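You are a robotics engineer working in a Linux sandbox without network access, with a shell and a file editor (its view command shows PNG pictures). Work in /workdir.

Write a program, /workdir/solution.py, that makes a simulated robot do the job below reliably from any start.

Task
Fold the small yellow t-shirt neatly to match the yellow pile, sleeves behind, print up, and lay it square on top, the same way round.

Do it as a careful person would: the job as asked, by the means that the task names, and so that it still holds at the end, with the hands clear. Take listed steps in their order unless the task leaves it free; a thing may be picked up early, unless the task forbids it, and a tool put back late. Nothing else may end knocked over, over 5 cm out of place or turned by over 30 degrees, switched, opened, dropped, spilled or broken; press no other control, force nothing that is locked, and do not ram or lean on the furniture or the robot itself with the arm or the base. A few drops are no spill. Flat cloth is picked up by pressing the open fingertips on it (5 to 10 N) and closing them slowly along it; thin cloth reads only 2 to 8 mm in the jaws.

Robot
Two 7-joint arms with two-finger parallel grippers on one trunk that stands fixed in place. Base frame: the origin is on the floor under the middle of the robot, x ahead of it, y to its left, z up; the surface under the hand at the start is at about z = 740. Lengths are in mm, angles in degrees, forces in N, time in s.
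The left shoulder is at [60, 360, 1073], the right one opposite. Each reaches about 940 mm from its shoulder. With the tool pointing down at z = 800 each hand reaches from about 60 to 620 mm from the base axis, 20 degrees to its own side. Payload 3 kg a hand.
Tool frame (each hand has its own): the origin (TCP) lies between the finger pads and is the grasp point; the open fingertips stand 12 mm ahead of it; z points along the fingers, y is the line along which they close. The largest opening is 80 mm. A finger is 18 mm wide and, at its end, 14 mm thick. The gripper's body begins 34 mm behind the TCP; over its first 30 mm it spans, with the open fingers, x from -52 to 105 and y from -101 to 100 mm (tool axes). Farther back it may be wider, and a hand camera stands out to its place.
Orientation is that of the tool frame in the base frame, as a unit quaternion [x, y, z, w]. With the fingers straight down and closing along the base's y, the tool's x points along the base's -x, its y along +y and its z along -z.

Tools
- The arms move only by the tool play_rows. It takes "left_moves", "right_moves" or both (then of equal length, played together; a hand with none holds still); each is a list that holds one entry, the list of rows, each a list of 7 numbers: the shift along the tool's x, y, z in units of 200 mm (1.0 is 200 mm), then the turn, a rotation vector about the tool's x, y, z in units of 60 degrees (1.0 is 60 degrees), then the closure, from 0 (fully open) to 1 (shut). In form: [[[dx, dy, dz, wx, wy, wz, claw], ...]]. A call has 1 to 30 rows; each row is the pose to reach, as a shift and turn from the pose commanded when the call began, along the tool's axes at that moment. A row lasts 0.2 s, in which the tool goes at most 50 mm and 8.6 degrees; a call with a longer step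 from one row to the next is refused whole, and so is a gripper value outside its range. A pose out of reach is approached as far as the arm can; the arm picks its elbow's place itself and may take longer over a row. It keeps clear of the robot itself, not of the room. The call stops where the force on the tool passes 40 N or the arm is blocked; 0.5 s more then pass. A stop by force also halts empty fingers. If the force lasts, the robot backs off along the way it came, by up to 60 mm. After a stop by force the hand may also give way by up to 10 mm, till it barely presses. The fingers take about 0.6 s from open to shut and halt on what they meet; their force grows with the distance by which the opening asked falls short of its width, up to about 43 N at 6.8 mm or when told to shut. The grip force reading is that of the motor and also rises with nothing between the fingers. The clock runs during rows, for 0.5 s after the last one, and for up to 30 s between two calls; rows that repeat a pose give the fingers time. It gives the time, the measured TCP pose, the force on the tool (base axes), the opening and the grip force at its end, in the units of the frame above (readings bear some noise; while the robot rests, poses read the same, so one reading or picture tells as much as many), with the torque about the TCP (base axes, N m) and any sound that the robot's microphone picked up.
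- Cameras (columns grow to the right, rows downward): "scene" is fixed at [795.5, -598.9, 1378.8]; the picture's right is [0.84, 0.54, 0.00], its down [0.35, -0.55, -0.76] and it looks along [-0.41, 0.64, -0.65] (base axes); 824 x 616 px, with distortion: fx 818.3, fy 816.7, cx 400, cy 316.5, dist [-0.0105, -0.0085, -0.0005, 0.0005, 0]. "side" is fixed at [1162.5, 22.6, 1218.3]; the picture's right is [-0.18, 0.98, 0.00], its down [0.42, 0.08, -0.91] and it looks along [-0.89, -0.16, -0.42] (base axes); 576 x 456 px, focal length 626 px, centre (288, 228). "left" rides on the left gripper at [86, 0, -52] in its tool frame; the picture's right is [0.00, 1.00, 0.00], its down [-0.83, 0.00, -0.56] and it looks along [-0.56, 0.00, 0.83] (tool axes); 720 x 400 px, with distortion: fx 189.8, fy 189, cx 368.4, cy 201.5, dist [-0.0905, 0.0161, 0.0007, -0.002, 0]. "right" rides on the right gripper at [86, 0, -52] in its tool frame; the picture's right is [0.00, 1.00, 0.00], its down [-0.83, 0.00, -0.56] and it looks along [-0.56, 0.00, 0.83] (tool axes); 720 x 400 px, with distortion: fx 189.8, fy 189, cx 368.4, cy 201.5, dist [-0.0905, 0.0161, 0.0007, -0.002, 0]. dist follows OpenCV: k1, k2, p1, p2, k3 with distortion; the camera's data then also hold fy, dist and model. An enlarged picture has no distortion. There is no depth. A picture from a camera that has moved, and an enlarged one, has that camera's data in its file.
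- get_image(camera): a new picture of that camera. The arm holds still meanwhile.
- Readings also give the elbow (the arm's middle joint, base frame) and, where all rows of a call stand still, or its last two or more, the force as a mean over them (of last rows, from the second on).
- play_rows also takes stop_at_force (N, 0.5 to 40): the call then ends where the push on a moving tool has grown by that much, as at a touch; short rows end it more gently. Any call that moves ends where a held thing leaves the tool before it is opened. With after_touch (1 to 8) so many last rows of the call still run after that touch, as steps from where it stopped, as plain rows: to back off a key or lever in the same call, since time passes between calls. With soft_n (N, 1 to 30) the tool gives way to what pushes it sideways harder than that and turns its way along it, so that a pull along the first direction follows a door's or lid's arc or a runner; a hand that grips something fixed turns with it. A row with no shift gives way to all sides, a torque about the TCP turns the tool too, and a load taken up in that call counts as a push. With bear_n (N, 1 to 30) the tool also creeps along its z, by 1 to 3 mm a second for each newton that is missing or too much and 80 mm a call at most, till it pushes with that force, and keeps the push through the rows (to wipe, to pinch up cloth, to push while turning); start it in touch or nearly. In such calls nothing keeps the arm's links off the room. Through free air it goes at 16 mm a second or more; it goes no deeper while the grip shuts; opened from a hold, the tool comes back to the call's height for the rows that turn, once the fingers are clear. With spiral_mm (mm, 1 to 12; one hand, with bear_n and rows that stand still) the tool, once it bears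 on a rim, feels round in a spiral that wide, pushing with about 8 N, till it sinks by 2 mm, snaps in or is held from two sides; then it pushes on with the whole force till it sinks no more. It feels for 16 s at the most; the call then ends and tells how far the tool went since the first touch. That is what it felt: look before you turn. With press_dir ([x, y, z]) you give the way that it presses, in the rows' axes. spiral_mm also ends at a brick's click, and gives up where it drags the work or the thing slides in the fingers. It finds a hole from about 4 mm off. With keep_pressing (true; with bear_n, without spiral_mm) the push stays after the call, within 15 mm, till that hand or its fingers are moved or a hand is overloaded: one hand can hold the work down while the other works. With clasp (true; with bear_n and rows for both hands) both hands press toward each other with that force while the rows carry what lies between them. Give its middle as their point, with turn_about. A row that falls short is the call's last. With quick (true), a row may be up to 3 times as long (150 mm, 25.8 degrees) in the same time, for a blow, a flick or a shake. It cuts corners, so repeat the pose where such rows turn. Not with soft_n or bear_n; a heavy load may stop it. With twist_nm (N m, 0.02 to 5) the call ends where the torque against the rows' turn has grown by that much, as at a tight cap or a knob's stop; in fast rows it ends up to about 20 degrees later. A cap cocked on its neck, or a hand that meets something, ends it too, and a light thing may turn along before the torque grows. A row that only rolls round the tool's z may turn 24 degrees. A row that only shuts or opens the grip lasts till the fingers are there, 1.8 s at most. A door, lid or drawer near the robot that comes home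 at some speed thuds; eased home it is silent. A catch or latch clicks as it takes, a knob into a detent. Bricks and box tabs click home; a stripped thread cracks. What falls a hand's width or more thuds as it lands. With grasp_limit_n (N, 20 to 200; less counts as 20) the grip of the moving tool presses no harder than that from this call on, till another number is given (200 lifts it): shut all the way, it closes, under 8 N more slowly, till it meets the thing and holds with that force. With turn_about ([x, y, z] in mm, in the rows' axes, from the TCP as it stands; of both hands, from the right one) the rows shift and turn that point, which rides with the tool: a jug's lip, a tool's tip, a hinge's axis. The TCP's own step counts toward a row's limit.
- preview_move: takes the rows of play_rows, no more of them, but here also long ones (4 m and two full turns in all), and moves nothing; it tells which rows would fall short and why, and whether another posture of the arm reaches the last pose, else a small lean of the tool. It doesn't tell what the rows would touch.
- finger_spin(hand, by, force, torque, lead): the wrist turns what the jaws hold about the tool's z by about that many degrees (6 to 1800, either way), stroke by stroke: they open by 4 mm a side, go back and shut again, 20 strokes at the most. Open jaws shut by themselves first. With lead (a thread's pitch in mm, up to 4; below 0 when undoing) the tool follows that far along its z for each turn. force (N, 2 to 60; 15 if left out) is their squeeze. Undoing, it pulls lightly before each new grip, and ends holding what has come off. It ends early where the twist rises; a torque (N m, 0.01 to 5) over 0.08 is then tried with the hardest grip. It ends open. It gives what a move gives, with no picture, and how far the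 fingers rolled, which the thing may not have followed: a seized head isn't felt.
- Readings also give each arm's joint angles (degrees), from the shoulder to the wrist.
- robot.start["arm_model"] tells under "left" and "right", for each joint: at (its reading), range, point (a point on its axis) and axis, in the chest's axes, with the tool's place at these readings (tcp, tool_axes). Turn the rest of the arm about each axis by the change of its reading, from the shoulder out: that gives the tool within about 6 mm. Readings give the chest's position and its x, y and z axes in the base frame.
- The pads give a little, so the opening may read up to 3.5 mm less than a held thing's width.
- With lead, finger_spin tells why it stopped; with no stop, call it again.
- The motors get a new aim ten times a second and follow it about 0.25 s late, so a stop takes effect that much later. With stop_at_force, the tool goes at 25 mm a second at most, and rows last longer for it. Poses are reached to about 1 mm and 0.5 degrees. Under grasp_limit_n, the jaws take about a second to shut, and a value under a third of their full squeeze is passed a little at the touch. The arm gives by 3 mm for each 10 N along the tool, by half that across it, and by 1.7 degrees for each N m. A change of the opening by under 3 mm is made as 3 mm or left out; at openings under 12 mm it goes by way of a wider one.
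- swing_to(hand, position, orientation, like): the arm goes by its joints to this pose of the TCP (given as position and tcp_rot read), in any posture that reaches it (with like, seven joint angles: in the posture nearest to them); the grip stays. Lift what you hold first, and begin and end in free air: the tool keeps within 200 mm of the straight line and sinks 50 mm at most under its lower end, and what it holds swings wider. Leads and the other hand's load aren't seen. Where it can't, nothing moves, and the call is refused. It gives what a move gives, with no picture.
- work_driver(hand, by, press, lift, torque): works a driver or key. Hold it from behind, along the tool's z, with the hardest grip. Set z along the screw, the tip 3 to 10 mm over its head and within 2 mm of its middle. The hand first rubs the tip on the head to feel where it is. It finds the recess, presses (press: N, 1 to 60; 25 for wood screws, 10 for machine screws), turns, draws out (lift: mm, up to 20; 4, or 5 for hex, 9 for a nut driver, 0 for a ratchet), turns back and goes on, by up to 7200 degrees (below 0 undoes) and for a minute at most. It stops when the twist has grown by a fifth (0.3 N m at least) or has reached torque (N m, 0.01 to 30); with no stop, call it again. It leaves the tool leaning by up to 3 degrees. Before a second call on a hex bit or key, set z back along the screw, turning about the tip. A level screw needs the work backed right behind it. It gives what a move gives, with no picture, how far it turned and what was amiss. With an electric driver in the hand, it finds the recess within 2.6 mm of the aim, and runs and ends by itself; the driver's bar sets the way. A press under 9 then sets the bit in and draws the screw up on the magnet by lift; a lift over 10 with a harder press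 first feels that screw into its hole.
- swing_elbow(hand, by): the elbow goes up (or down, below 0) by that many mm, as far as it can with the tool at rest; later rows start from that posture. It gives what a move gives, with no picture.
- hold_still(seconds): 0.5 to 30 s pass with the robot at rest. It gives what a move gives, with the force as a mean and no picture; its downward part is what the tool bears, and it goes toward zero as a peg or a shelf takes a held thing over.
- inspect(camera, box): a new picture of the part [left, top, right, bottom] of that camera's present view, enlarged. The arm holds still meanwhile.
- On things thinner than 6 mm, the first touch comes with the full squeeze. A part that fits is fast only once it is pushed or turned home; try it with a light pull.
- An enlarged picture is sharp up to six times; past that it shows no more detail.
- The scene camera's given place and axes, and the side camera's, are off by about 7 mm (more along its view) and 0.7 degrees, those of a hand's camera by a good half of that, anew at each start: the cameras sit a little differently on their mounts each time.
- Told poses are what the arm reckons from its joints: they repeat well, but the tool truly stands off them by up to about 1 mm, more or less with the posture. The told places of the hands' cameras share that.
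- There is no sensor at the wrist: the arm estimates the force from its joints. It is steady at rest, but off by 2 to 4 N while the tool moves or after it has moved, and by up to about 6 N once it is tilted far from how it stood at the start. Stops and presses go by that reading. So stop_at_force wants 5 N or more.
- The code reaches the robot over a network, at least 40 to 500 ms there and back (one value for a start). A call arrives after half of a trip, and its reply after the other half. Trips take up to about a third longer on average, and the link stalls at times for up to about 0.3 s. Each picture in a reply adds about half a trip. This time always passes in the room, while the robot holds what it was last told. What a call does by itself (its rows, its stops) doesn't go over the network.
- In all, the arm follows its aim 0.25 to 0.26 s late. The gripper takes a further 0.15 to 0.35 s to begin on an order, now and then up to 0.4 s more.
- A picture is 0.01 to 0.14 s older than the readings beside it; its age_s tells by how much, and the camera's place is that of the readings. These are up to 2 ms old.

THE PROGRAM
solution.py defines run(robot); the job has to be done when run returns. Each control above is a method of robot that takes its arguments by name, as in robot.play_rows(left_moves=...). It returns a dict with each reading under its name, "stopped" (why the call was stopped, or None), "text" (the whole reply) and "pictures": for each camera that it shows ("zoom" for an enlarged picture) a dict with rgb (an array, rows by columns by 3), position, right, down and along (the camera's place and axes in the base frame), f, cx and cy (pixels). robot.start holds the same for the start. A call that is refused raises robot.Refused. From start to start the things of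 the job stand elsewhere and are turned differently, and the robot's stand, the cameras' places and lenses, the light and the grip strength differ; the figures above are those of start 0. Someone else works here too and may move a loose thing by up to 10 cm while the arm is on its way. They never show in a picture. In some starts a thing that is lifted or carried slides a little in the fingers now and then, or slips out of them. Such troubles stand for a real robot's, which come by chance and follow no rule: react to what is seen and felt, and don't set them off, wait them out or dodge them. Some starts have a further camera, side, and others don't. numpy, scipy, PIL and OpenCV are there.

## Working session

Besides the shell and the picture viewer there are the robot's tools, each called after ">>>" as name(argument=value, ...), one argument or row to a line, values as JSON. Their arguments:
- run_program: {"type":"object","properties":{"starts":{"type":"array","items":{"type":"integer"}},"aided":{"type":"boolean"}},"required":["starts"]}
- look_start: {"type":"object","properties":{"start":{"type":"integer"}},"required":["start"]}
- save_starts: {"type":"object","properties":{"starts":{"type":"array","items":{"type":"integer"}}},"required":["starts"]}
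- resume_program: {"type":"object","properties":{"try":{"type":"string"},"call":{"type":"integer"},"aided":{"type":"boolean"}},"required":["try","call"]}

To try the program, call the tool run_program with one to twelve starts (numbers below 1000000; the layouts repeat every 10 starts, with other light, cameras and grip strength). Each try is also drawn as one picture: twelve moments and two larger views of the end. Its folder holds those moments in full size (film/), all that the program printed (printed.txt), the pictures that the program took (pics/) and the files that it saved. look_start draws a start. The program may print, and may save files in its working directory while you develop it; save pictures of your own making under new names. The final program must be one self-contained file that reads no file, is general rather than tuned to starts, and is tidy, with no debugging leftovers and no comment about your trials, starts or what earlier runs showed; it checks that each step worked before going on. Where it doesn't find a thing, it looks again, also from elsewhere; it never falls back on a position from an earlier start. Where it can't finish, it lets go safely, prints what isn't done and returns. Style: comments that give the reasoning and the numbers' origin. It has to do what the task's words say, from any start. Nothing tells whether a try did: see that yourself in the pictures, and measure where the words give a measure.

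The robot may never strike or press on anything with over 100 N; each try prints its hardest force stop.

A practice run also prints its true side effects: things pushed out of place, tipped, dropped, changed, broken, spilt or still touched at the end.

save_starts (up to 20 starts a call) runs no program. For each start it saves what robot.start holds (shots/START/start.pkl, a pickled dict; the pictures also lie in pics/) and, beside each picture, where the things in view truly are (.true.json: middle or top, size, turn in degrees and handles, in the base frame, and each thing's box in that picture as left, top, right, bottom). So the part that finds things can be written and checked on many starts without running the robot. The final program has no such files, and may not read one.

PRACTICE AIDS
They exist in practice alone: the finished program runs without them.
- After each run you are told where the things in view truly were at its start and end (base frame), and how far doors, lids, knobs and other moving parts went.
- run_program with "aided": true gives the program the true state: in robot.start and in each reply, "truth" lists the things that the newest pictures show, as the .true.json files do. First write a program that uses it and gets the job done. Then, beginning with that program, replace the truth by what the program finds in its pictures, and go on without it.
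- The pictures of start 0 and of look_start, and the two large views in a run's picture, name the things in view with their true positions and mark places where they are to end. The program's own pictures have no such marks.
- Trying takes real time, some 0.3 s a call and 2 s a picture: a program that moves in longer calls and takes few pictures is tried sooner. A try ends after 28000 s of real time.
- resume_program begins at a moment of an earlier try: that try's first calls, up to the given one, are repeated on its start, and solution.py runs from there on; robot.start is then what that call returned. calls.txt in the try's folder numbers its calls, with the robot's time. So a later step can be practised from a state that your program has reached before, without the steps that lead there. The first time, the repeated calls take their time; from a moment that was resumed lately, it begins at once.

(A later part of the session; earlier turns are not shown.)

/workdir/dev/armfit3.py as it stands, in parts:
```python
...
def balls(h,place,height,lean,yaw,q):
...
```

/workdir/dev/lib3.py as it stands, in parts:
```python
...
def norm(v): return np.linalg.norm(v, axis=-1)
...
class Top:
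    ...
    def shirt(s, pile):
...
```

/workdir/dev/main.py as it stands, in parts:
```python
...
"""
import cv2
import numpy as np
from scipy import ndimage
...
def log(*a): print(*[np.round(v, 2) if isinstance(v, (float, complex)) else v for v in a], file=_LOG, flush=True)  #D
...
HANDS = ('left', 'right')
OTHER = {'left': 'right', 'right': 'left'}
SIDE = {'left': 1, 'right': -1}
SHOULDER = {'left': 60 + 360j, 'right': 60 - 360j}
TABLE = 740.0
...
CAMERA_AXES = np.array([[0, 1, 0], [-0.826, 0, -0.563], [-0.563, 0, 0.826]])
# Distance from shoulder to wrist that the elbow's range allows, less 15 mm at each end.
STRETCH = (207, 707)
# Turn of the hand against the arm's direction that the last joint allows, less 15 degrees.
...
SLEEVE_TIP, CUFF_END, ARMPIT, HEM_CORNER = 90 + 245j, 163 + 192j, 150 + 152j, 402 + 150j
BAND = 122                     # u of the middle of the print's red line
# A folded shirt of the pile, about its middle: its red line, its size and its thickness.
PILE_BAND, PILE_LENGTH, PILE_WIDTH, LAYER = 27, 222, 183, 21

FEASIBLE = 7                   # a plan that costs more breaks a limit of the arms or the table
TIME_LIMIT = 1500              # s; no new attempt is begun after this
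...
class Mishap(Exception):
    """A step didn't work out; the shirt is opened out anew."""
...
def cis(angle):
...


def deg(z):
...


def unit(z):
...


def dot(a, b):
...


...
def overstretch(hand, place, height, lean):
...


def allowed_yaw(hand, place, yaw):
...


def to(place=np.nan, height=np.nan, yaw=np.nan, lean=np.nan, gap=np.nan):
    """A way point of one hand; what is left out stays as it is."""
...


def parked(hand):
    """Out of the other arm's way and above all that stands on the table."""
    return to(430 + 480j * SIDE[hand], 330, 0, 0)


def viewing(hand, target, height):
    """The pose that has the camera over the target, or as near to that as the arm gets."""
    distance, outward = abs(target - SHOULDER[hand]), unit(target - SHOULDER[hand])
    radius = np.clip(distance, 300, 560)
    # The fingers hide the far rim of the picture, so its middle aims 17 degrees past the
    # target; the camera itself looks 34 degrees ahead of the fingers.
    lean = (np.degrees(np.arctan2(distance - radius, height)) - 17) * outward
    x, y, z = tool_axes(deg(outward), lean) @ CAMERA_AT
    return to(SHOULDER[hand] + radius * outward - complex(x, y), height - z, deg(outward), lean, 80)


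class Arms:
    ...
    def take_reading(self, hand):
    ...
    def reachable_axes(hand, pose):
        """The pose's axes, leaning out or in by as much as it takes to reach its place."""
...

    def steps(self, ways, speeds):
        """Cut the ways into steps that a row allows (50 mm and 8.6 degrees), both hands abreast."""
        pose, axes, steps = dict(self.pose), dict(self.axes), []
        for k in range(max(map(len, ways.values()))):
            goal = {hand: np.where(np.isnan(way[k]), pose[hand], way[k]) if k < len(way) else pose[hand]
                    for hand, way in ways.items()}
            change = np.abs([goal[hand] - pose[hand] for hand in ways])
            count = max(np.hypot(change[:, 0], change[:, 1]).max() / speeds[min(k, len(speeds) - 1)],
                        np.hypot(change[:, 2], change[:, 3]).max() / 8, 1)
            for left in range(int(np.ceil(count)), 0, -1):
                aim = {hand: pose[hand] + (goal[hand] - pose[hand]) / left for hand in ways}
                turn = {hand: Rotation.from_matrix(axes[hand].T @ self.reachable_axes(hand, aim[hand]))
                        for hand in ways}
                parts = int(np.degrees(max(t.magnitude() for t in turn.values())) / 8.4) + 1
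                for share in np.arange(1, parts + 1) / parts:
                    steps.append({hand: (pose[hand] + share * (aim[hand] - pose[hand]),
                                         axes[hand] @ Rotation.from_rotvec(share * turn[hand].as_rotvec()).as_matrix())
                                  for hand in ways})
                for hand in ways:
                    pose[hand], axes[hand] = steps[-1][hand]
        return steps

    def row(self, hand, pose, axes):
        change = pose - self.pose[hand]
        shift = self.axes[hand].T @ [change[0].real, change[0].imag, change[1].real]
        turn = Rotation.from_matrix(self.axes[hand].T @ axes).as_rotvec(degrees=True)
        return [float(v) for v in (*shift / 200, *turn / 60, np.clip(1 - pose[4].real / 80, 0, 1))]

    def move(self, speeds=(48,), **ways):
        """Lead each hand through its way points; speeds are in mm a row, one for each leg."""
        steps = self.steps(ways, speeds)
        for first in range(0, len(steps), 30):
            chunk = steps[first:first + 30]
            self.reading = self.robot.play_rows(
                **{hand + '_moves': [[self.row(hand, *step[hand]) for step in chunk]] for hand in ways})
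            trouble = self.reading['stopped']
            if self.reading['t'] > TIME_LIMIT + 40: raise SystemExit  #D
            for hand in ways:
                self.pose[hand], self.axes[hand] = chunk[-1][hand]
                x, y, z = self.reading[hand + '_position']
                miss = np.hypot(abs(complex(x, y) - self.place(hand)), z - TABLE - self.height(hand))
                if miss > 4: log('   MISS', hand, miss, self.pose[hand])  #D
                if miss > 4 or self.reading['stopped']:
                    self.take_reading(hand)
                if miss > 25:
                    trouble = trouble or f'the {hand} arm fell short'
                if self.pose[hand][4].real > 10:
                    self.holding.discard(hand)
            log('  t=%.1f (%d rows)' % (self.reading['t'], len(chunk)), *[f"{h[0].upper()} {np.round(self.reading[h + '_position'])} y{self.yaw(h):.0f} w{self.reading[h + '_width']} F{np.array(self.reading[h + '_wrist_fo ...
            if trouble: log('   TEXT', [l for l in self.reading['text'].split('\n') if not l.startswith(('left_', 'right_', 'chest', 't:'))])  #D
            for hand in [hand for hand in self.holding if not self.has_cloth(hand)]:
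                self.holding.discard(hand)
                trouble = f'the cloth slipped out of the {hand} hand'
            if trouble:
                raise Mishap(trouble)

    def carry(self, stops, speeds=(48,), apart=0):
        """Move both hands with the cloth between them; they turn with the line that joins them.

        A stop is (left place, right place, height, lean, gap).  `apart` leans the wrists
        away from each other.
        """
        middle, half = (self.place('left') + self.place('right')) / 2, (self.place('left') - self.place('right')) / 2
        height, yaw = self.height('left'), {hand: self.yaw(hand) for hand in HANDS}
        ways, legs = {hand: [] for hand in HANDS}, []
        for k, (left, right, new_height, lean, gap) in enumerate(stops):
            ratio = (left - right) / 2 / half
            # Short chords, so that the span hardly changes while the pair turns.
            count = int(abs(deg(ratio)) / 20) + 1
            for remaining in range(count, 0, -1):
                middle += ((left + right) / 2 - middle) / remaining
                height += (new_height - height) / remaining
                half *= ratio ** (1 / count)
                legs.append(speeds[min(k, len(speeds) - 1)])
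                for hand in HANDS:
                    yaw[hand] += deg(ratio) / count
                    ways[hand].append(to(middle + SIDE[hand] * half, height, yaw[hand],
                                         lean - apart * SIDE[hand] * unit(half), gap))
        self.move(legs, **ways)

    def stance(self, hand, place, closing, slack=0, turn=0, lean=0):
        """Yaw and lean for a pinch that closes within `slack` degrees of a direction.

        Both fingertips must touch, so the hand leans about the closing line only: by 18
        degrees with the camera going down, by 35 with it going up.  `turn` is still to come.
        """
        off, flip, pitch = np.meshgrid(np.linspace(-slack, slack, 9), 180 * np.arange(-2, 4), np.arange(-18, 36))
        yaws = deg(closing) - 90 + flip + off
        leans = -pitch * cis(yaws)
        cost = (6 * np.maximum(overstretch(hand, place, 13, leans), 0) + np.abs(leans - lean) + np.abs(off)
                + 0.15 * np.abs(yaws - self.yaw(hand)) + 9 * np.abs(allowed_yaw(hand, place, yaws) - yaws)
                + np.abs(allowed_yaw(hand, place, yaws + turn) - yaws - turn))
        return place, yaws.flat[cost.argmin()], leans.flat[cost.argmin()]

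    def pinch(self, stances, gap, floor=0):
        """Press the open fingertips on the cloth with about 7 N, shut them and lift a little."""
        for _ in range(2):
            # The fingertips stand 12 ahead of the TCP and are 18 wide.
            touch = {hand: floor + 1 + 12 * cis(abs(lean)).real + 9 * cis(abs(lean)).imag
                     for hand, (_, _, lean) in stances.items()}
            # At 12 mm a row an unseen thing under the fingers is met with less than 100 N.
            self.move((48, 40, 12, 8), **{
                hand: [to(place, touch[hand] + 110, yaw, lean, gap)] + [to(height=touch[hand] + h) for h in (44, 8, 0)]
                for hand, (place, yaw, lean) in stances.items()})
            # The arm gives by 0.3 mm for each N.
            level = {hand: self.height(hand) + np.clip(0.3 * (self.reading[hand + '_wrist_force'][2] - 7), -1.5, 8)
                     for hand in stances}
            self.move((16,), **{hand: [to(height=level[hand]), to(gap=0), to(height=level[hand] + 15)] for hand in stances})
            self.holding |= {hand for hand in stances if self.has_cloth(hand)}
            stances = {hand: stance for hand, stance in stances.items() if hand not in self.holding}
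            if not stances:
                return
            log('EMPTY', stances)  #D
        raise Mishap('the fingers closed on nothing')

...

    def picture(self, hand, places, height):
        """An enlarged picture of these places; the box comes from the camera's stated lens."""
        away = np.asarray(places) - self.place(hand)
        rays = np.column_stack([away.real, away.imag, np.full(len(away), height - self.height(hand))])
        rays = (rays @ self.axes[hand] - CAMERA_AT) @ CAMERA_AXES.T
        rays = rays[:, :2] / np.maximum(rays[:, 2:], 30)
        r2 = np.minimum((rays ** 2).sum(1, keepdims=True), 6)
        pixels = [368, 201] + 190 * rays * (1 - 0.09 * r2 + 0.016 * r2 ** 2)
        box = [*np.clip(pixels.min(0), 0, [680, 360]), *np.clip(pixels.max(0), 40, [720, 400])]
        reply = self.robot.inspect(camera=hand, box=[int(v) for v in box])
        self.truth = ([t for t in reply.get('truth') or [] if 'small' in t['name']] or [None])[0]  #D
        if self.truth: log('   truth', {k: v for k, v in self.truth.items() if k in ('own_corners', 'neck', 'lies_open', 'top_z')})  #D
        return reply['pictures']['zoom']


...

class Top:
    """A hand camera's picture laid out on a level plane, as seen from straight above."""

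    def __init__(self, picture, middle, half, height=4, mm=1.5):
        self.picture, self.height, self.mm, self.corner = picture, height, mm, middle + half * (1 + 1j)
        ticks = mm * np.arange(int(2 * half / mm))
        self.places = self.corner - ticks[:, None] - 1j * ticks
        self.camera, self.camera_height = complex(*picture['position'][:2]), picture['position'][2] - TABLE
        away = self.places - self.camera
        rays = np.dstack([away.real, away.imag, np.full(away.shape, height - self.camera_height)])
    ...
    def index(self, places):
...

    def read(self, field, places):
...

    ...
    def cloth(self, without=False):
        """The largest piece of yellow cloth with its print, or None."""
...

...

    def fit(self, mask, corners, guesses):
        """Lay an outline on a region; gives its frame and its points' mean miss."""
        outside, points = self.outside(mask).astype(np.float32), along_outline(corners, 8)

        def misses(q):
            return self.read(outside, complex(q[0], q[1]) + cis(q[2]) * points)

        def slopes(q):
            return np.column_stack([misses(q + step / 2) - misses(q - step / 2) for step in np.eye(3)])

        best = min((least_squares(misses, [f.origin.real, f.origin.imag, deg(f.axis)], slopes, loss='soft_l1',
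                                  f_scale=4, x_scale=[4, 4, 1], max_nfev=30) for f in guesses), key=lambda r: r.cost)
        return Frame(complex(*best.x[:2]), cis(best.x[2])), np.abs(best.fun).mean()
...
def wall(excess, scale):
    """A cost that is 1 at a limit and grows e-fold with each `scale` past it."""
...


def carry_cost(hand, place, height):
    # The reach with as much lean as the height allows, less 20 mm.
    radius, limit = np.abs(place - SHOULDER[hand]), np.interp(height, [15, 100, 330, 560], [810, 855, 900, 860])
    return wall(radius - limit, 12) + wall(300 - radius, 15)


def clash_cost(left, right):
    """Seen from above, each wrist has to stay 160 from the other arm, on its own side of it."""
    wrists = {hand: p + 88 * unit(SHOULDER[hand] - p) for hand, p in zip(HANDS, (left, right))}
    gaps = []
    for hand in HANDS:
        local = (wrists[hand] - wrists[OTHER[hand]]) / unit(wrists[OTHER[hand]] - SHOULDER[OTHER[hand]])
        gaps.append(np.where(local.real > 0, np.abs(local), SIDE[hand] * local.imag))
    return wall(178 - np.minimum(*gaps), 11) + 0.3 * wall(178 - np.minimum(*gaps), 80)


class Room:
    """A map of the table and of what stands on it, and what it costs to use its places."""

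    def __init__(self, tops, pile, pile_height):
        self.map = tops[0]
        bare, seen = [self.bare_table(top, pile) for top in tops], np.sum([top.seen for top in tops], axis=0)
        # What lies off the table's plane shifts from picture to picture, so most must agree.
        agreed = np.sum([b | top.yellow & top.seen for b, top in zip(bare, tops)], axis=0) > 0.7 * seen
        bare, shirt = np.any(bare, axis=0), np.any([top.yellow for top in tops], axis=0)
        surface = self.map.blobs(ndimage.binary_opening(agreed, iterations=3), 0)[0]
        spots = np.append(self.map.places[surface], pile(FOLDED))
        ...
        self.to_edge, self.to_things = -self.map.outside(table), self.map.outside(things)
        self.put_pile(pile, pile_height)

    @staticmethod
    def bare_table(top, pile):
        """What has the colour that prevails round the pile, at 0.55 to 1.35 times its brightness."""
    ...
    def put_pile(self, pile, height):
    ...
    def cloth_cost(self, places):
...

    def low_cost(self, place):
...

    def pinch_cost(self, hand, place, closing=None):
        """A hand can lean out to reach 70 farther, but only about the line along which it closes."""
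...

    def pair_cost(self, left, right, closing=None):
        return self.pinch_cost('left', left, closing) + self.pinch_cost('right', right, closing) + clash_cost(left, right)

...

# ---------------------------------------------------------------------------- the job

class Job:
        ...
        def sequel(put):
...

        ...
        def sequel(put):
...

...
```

```bash
cd /workdir; cp dev/main.py dev/main_v1.py; python3 - <<'E'
s=open('dev/main.py').read()
def rep(a,b,new):
    """replace from the start of a up to the start of b"""
    global s
    i=s.index(a); j=s.index(b,i+1) if b else len(s)
    s=s[:i]+new+s[j:]
def sub(a,b):
    global s
    assert s.count(a)==1,(s.count(a),a)
    s=s.replace(a,b)

sub("""# Distance from shoulder to wrist that the elbow's range allows, less 15 mm at each end.
STRETCH = (207, 707)""","""# Distance from shoulder to wrist within which the elbow keeps off the ends of its range.
STRETCH = (225, 707)""")
sub("""BAND = 122                     # u of the middle of the print's red line
""","""BAND = 122                     # u of the middle of the print's red line
CREASE = 93                    # v of the lengthwise folds, for the width of the pile's shirts
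""")
rep("def parked(hand):","def viewing(",'''def balls(hand, place, height, lean, yaw=None):
    """An arm with its elbow up, as balls (place, height, radius) that include a margin.

    The forearm bulges to its left at the wrist.  With a yaw, the gripper's body is added.
    """
    tilt = np.radians(np.abs(lean))
    back, up = -np.sin(tilt) * unit(lean), np.cos(tilt)
    out = unit(place + 207 * back - SHOULDER[hand])
    wrist, level = place + 207 * back - 88 * out, height + 207 * up + 88 * dot(back, out)
    forearm, rise = 0.75 * (SHOULDER[hand] - wrist), 630 - level
    parts = [(place + 110 * back, height + 110 * up, 66), (place + 237 * back, height + 237 * up, 50),
             (wrist, level, 84), (wrist + 36j * out, level, 84),
             (wrist + 36j * out + 0.3 * forearm, level + 0.3 * rise, 66), (wrist + 0.6 * forearm, level + 0.6 * rise, 60)]
    if yaw is not None:
        parts += [(place + 60 * back + cis(yaw) * side, height + 60 * up, 45) for side in (70j, -70j, -80)]
    return parts


def clearance(left, right):
    """Room between the two arms; each is given by the arguments of `balls`."""
    return np.min([np.hypot(np.abs(a - b), height_a - height_b) - radius_a - radius_b
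                   for a, height_a, radius_a in balls('left', *left)
                   for b, height_b, radius_b in balls('right', *right)], axis=0)


def parked(hand):
    """Out of the other arm's way and above all that stands on the table."""
    return to(SHOULDER[hand] + 450 * cis(55 * SIDE[hand]), 330, 55 * SIDE[hand], 0)


''')
rep("    def steps(self, ways, speeds):","    def row(",'''    def steps(self, ways, speeds):
        """Cut the ways into steps that a row allows (50 mm and 8.6 degrees), both hands abreast."""
        pose, axes, steps = dict(self.pose), dict(self.axes), []
        for k in range(max(map(len, ways.values()))):
            start = dict(pose)
            goal = {hand: np.where(np.isnan(way[k]), pose[hand], way[k]) if k < len(way) else pose[hand]
                    for hand, way in ways.items()}
            change = np.abs([goal[hand] - pose[hand] for hand in ways])
            if change.max() < 0.5:
                continue
            count = np.ceil(max(np.hypot(change[:, 0], change[:, 1]).max() / speeds[min(k, len(speeds) - 1)],
                                np.hypot(change[:, 2], change[:, 3]).max() / 8, 1))
            for progress in np.arange(1, count + 1) / count:
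                aim = {hand: self.between(hand, start[hand], goal[hand], progress) for hand in ways}
                turn = {hand: Rotation.from_matrix(axes[hand].T @ self.reachable_axes(hand, aim[hand]))
                        for hand in ways}
                parts = int(max(max(np.degrees(turn[hand].magnitude()) / 8.4,
                                    np.linalg.norm((aim[hand] - pose[hand])[:2]) / 49.8) for hand in ways)) + 1
                for share in np.arange(1, parts + 1) / parts:
                    steps.append({hand: (pose[hand] + share * (aim[hand] - pose[hand]),
                                         axes[hand] @ Rotation.from_rotvec(share * turn[hand].as_rotvec()).as_matrix())
                                  for hand in ways})
                for hand in ways:
                    pose[hand], axes[hand] = steps[-1][hand]
        return steps

    def between(self, hand, start, goal, progress):
        """A pose on the straight line; a hand that moves alone bends it round its shoulder."""
        pose = start + progress * (goal - start)
        if len(self.holding) < 2:
            away = np.array([start[0], goal[0], pose[0]]) - SHOULDER[hand]
            pose[0] = SHOULDER[hand] + unit(away[2]) * max(abs(away[2]), min(430, *np.abs(away[:2])))
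        return pose

    def would_meet(self, steps):
        """Whether these steps leave the arms no room, and less than they have now."""
        poses = [np.array([self.pose[hand]] + [step[hand][0] for step in steps if hand in step]).T for hand in HANDS]
        room = clearance(*[(pose[0], pose[1].real, pose[3], pose[2].real) for pose in poses])
        if room.min() < 25: log('   room', room.min(), room.argmin(), len(room))  #D
        return room.min() < min(0, room[0] - 5)

''')
rep("    def move(self, speeds=(48,), **ways):","        for first in range(0, len(steps), 30):",'''    def move(self, speeds=(48,), **ways):
        """Lead each hand through its way points; speeds are in mm a row, one for each leg.

        Hands that would meet on the way go one after the other, in the order given.
        """
        steps = self.steps(ways, speeds)
        if steps and self.would_meet(steps):
            if len(ways) == 1 or len(self.holding) == 2:
                raise Mishap('the arms would meet')
            for hand, way in ways.items():
                self.move(speeds, **{hand: way})
            return
''')
sub("""F{np.array(self.reading[h + '_wrist_force'])}" for h in ways])  #D""","""F{self.reading[h + '_wrist_force'][2]} j3 {self.reading[h + '_joint angles'][2]:.0f} e{((complex(*self.reading[h + '_elbow'][:2]) - SHOULDER[h]) / unit(self.place(h) - SHOULDER[h])).imag:.0f}" for h in ways])  #D""")
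rep("    def carry(self, stops","    def stance(",'''    def approach(self, goals, fresh=False):
        """Ways for empty hands, up and over to poses well above the table, in the order given.

        Row by row an elbow wanders sideways, until a joint is at its end.  An arm that shows this
        (or has far to turn, or is wanted `fresh`) is swung there at once, with its elbow up.
        """
        ways = {}
        for hand, goal in goals.items():
            if fresh or abs(self.reading[hand + '_joint angles'][2]) > 42 or abs(goal[2] - self.yaw(hand)) > 125:
                self.move(**ways, **{hand: [self.rise(hand)]})
                ways = {}
                self.swing(hand, np.where(np.isnan(goal), self.pose[hand], goal))
            ways[hand] = [self.rise(hand), goal]
        return ways

    def swing(self, hand, goal):
        place, bearing = goal[0], deg(goal[0] - SHOULDER[hand])
        yaw = allowed_yaw(hand, place, goal[2].real)
        try:
            self.reading = self.robot.swing_to(
                hand=hand, position=[place.real, place.imag, TABLE + goal[1].real],
                orientation=Rotation.from_matrix(self.reachable_axes(hand, goal)).as_quat().tolist(),
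                like=[-SIDE[hand] * bearing, 0, 0, 125, 0, 55, SIDE[hand] * (yaw - bearing)])
        except self.robot.Refused as refusal:
            log('  SWING REFUSED', refusal)  #D
            return
        self.pose[hand][2] = yaw
        self.take_reading(hand)
        log('  t=%.1f swing' % self.reading['t'], hand, self.reading[hand + '_position'], self.reading[hand + '_joint angles'], self.reading['stopped'])  #D
        if self.reading['stopped']:
            raise Mishap(self.reading['stopped'])

    def carry(self, stops, speeds=(48,), apart=0, loose=0):
        """Move both hands with the cloth between them; they turn with the line that joins them.

        A stop is (places, heights, lean, gap), the left hand first.  `apart` leans the wrists away
        from each other.  The way through the first `loose` stops may bend to give the arms room.
        """
        places = np.array([self.place(hand) for hand in HANDS])
        heights, yaws = np.array([self.pose[hand][1:3].real for hand in HANDS]).T
        middle, half = places.mean(), (places[0] - places[1]) / 2
        ticks, outward = 20 * np.arange(-7, 8), np.array([1, -1])
        shifts, ways, legs = (ticks[:, None] + 1j * ticks).ravel(), {hand: [] for hand in HANDS}, []
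        for k, ((left, right), new_heights, lean, gap) in enumerate(stops):
            ratio = (left - right) / 2 / half
            # Short chords, so that the span hardly changes while the pair turns.
            count = int(max(abs(deg(ratio)) / 20, abs((left + right) / 2 - middle) / 140 if k <= loose else 0)) + 1
            for remaining in range(count, 0, -1):
                middle += ((left + right) / 2 - middle) / remaining
                heights = heights + (new_heights - heights) / remaining
                half, yaws = half * ratio ** (1 / count), yaws + deg(ratio) / count
                places, leans = middle + outward * half, lean - apart * outward * unit(half)
                if k < loose or (k == loose > 0 and remaining > 1):
                    cost = aloft_cost(places[:, None] + shifts, heights, leans) + np.abs(shifts) / 40
                    places = places + shifts[cost.argmin()]
                legs.append(speeds[min(k, len(speeds) - 1)])
                for hand, *pose in zip(HANDS, places, heights, yaws, leans):
                    ways[hand].append(to(*pose, gap))
        self.move(legs, **ways)

''')
rep("    def pinch(self, stances","            # The arm gives by 0.3",'''    def pinch(self, stances, gap, floor=0, fresh=False):
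        """Press the open fingertips on the cloth with about 7 N, shut them and lift a little."""
        for _ in range(2):
            # The fingertips stand 12 ahead of the TCP and are 18 wide.
            touch = {hand: floor + 1 + 12 * cis(abs(lean)).real + 9 * cis(abs(lean)).imag
                     for hand, (_, _, lean) in stances.items()}
            # The hand that is over the table goes first and so makes room for the other.
            goals = {hand: to(stances[hand][0], 150, *stances[hand][1:], gap) if hand in stances else parked(hand)
                     for hand in sorted(HANDS, key=lambda h: (h in stances, SIDE[h] * self.place(h).imag))
                     if hand not in self.holding}
            ways = self.approach(goals, fresh)
            for hand in stances:
                ways[hand] += [to(height=touch[hand] + above) for above in (44, 8, 0)]
            # At 12 mm a row an unseen thing under the fingers is met with less than 100 N.
            self.move((48, 48, 40, 12, 8), **ways)
''')
sub("""            self.move((16,), **{hand: [to(height=level[hand]), to(gap=0), to(height=level[hand] + 15)] for hand in stances})
""","""            self.move((16,), **{hand: [to(height=level[hand], gap=gap - 1), to(gap=0), to(height=level[hand] + 15)]
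                                for hand in stances})
""")
sub("""    def picture(self, hand, places, height):""","""    def release(self, hand):
        self.move(**{hand: [to(height=min(self.height(hand), 90)), to(gap=70), to(height=150)]})

    def picture(self, hand, places, height):""")

# seeing: sides
sub("""    def fit(self, mask, corners, guesses):""",'''    def sides(self, cloth):
        """The sleeves that show together with the hem corner under them: the two span a notch."""
        contour = max(cv2.findContours(cloth.astype(np.uint8), cv2.RETR_EXTERNAL, cv2.CHAIN_APPROX_NONE)[0], key=len)
        rim = self.places[contour[:, 0, 1], contour[:, 0, 0]]
        hull, sides = np.sort(cv2.convexHull(contour, returnPoints=False)[:, 0]), []
        slant = unit(HEM_CORNER - SLEEVE_TIP)
        for first, last in zip(hull, np.roll(hull, -1)):
            bay = np.roll(rim, -first)[:(last - first) % len(rim) + 1]
            for sleeve, hem in ((bay[0], bay[-1]), (bay[-1], bay[0])):
                notch = max((bay - sleeve) / unit(hem - sleeve + 1e-6), key=lambda z: abs(z.imag))
                if not (220 < abs(hem - sleeve) < 380 and 25 < abs(notch.imag) < 120 and notch.real < 0.42 * abs(hem - sleeve)):
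                    continue
                axis = unit(hem - sleeve) / (slant if notch.imag < 0 else np.conj(slant))
                across = -1j * np.sign(notch.imag) * axis
                sleeve, hem = (max(rim[np.abs(rim - near) < 70], key=lambda z: dot(z, way))
                               for near, way in ((sleeve, across - 0.3 * axis), (hem, across + axis)))
                flaw = (abs(abs(hem - sleeve) - abs(HEM_CORNER - SLEEVE_TIP))
                        + abs(complex(notch.real, -abs(notch.imag)) - (ARMPIT - SLEEVE_TIP) / slant))
                sides.append(Side(sleeve, hem, axis, across, flaw))
        return sides

    def fit(self, mask, corners, guesses):''')
sub("""class Top:
""",'''# One side of the shirt as it lies: axis points to the hem, across away from the body, and
# flaw tells by how many mm its outline is off that of a flat shirt.
Side = namedtuple('Side', 'sleeve hem axis across flaw')


class Top:
''')
sub("import cv2\nimport numpy","from collections import namedtuple\n\nimport cv2\nimport numpy")

# planning
rep("def carry_cost(hand","class Room:",'''def carry_cost(hand, place, height):
    # The reach with as much lean as the height allows, less 20 mm.
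    radius, limit = np.abs(place - SHOULDER[hand]), np.interp(height, [15, 100, 330, 560], [810, 855, 900, 860])
    return wall(radius - limit, 12) + wall(315 - radius, 15)


def clash_cost(places, heights=(15, 15), leans=(0, 0)):
    """The arms want 25 mm between them, and seen from above they must not cross."""
    room = clearance(*zip(places, heights, leans))
    cost = wall(25 - room, 11) + 0.3 * wall(25 - room, 80)
    for hand, own, other in zip(HANDS, places, places[::-1]):
        local = (own - other) / unit(other - SHOULDER[OTHER[hand]])
        cost += wall(np.minimum(-local.real - 60, 60 - SIDE[hand] * local.imag), 15)
    return cost


def aloft_cost(places, heights, leans=(0, 0)):
    return sum(map(carry_cost, HANDS, places, heights)) + clash_cost(places, heights, leans)


''')
sub("""        self.put_pile(pile, pile_height)

""","""        self.put_pile(pile, pile_height)
        self.last_plan, self.failed_plans = None, []

""")
rep("    def pair_cost(self","# ---------------------------------------------------------------------------- the job",'''    def pair_cost(self, places, closing=None):
        return sum(self.pinch_cost(hand, place, closing) for hand, place in zip(HANDS, places)) + clash_cost(places)

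    def waist_cost(self, places):
        """Two hands close together lean apart, and the other way than pinch_cost has it."""
        leans = -APART * np.array([1, -1])[:, None] * unit(places[0] - places[1])
        return clash_cost(places, leans=leans) + sum(
            self.low_cost(place) + wall(overstretch(hand, place, 15, lean) + 8, 12)
            for hand, place, lean in zip(HANDS, places, leans))

    def cheapest(self, kind, cost):
        """The place and direction with the least cost: a coarse search, then a fine one round it.

        Plans like one that has ended in a mishap cost more, so that it isn't simply repeated.
        """
        grid = self.map.places[::6, ::6][self.to_edge[::6, ::6] > -60]
        places, directions = grid[np.abs(grid - 60) < 950], cis(np.arange(0, 360, 12))
        for _ in range(2):
            places, directions = (a.ravel() for a in np.meshgrid(places, directions))
            costs = cost(places, directions) + sum(
                1.5 * np.exp(-np.abs(places - place) / 100 - 3 * np.abs(directions - direction))
                for failed, place, direction in self.failed_plans if failed == kind)
            place, direction = places[costs.argmin()], directions[costs.argmin()]
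            ticks = np.arange(-36, 37, 6)
            places, directions = place + ticks[:, None] + 1j * ticks, direction * cis(np.arange(-12, 13, 2))
        self.last_plan = kind, place, direction
        return float(costs.min()), place, direction

    def plan_trail(self, hand, start):
        """Where one hand ends trailing the shirt, and which way, for the other to take its tail."""
        other, order = OTHER[hand], slice(None, None, SIDE[hand])

        def cost(end, way):
            total = carry_cost(hand, end - 480 * way, 520) + carry_cost(hand, end - 240 * way, 270) + carry_cost(hand, end, 90)
            total += np.minimum(self.low_cost(end - 30 * way), 2) + 0.001 * np.abs(end - 480 * way - start)
            total += self.cloth_cost([end - way * (back + side) for back in (80, 200, 320, 460) for side in (50j, -50j)])
            total += np.minimum(*[self.pinch_cost(h, end - 230 * way) for h in HANDS]) / 2
            for tail in (end - 370 * way, end - 440 * way):
                total += self.pinch_cost(other, tail) / 2
            return total + clash_cost((end, end - 370 * way)[order], (90, 150)[order])
        return self.cheapest(hand, cost)

    def plan_lay(self, grips, shape, sequel):
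        """Where two hands end laying down a hanging shape, and how far they travel for it.

        Grips and shape count from between the hands, to the left and (imaginary) down.  `sequel`
        gives the cost of what comes next, from a function that places the shape's points on the
        table and the side of the hands on which it lies.  Where the arms can't reach far enough
        the travel is cut short, which leaves the far end crumpled.
        """
        depth, plans = shape.imag.max(), []
        for side, cut in ((1, 0), (-1, 0), (1, 70), (-1, 70), (1, 140), (-1, 140)):
            if cut and min(plans)[0] < cut / 35:
                break
            travel = depth + 30 - cut

            def cost(middle, leftward):
                def put(z):
                    return middle + leftward * (z.real + 1j * side * min(z.imag, travel))
                total = cut / 35 + self.cloth_cost([put(z) for z in shape]) + sequel(put, side)
                for behind, height in ((travel, depth + 30), (travel / 2, travel / 2)):
                    total += aloft_cost([put(grip.real + 1j * behind) for grip in grips], height - grips.imag)
                places = [put(grip) for grip in grips]
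                return total + aloft_cost(places, (30, 30), [15j * side * leftward] * 2) + sum(map(self.low_cost, places))

            total, middle, leftward = self.cheapest((len(shape), side), cost)
            plans.append((total, len(plans), self.last_plan, middle, leftward, 1j * side * leftward, travel))
        log('  plans', [round(p[0], 1) for p in plans])  #D
        total, _, self.last_plan, *plan = min(plans)
        return (total, *plan)

    def plan_drape(self, span, collar_hand, side):
        """Where the hands drape the shirt into a strip which they can then take across its middle.

        Gives the middle of the strip's far crease and the direction from the right hand to the
        left; the strip lies to the `side` of that direction.
        """
        def cost(middle, leftward):
            across, to_collar = 1j * side * leftward, SIDE[collar_hand] * leftward
            strip = [middle + to_collar * u + across * s for u in (-190, -100, 0, 110, 230) for s in (0, 95, 190)]
            total = 2 * self.cloth_cost(strip)
            for s, height in ((130, 340), (-130, 140), (190, 38)):
                places = [middle + across * s + SIDE[hand] * span / 2 * leftward for hand in HANDS]
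                total += aloft_cost(places, (height, height))
            waist = middle + CREASE * across + 15 * to_collar
            return total + sum(map(self.low_cost, places)) + self.waist_cost([waist + 72j * to_collar, waist - 72j * to_collar])
        return self.cheapest('drape', cost)


''')
sub("""FEASIBLE = 7 ""","""APART = 16                     # lean by which two hands make room for each other's wrists
FEASIBLE = 7 """)
open('dev/main.py','w').write(s)
E
```

```text
(no output)
```

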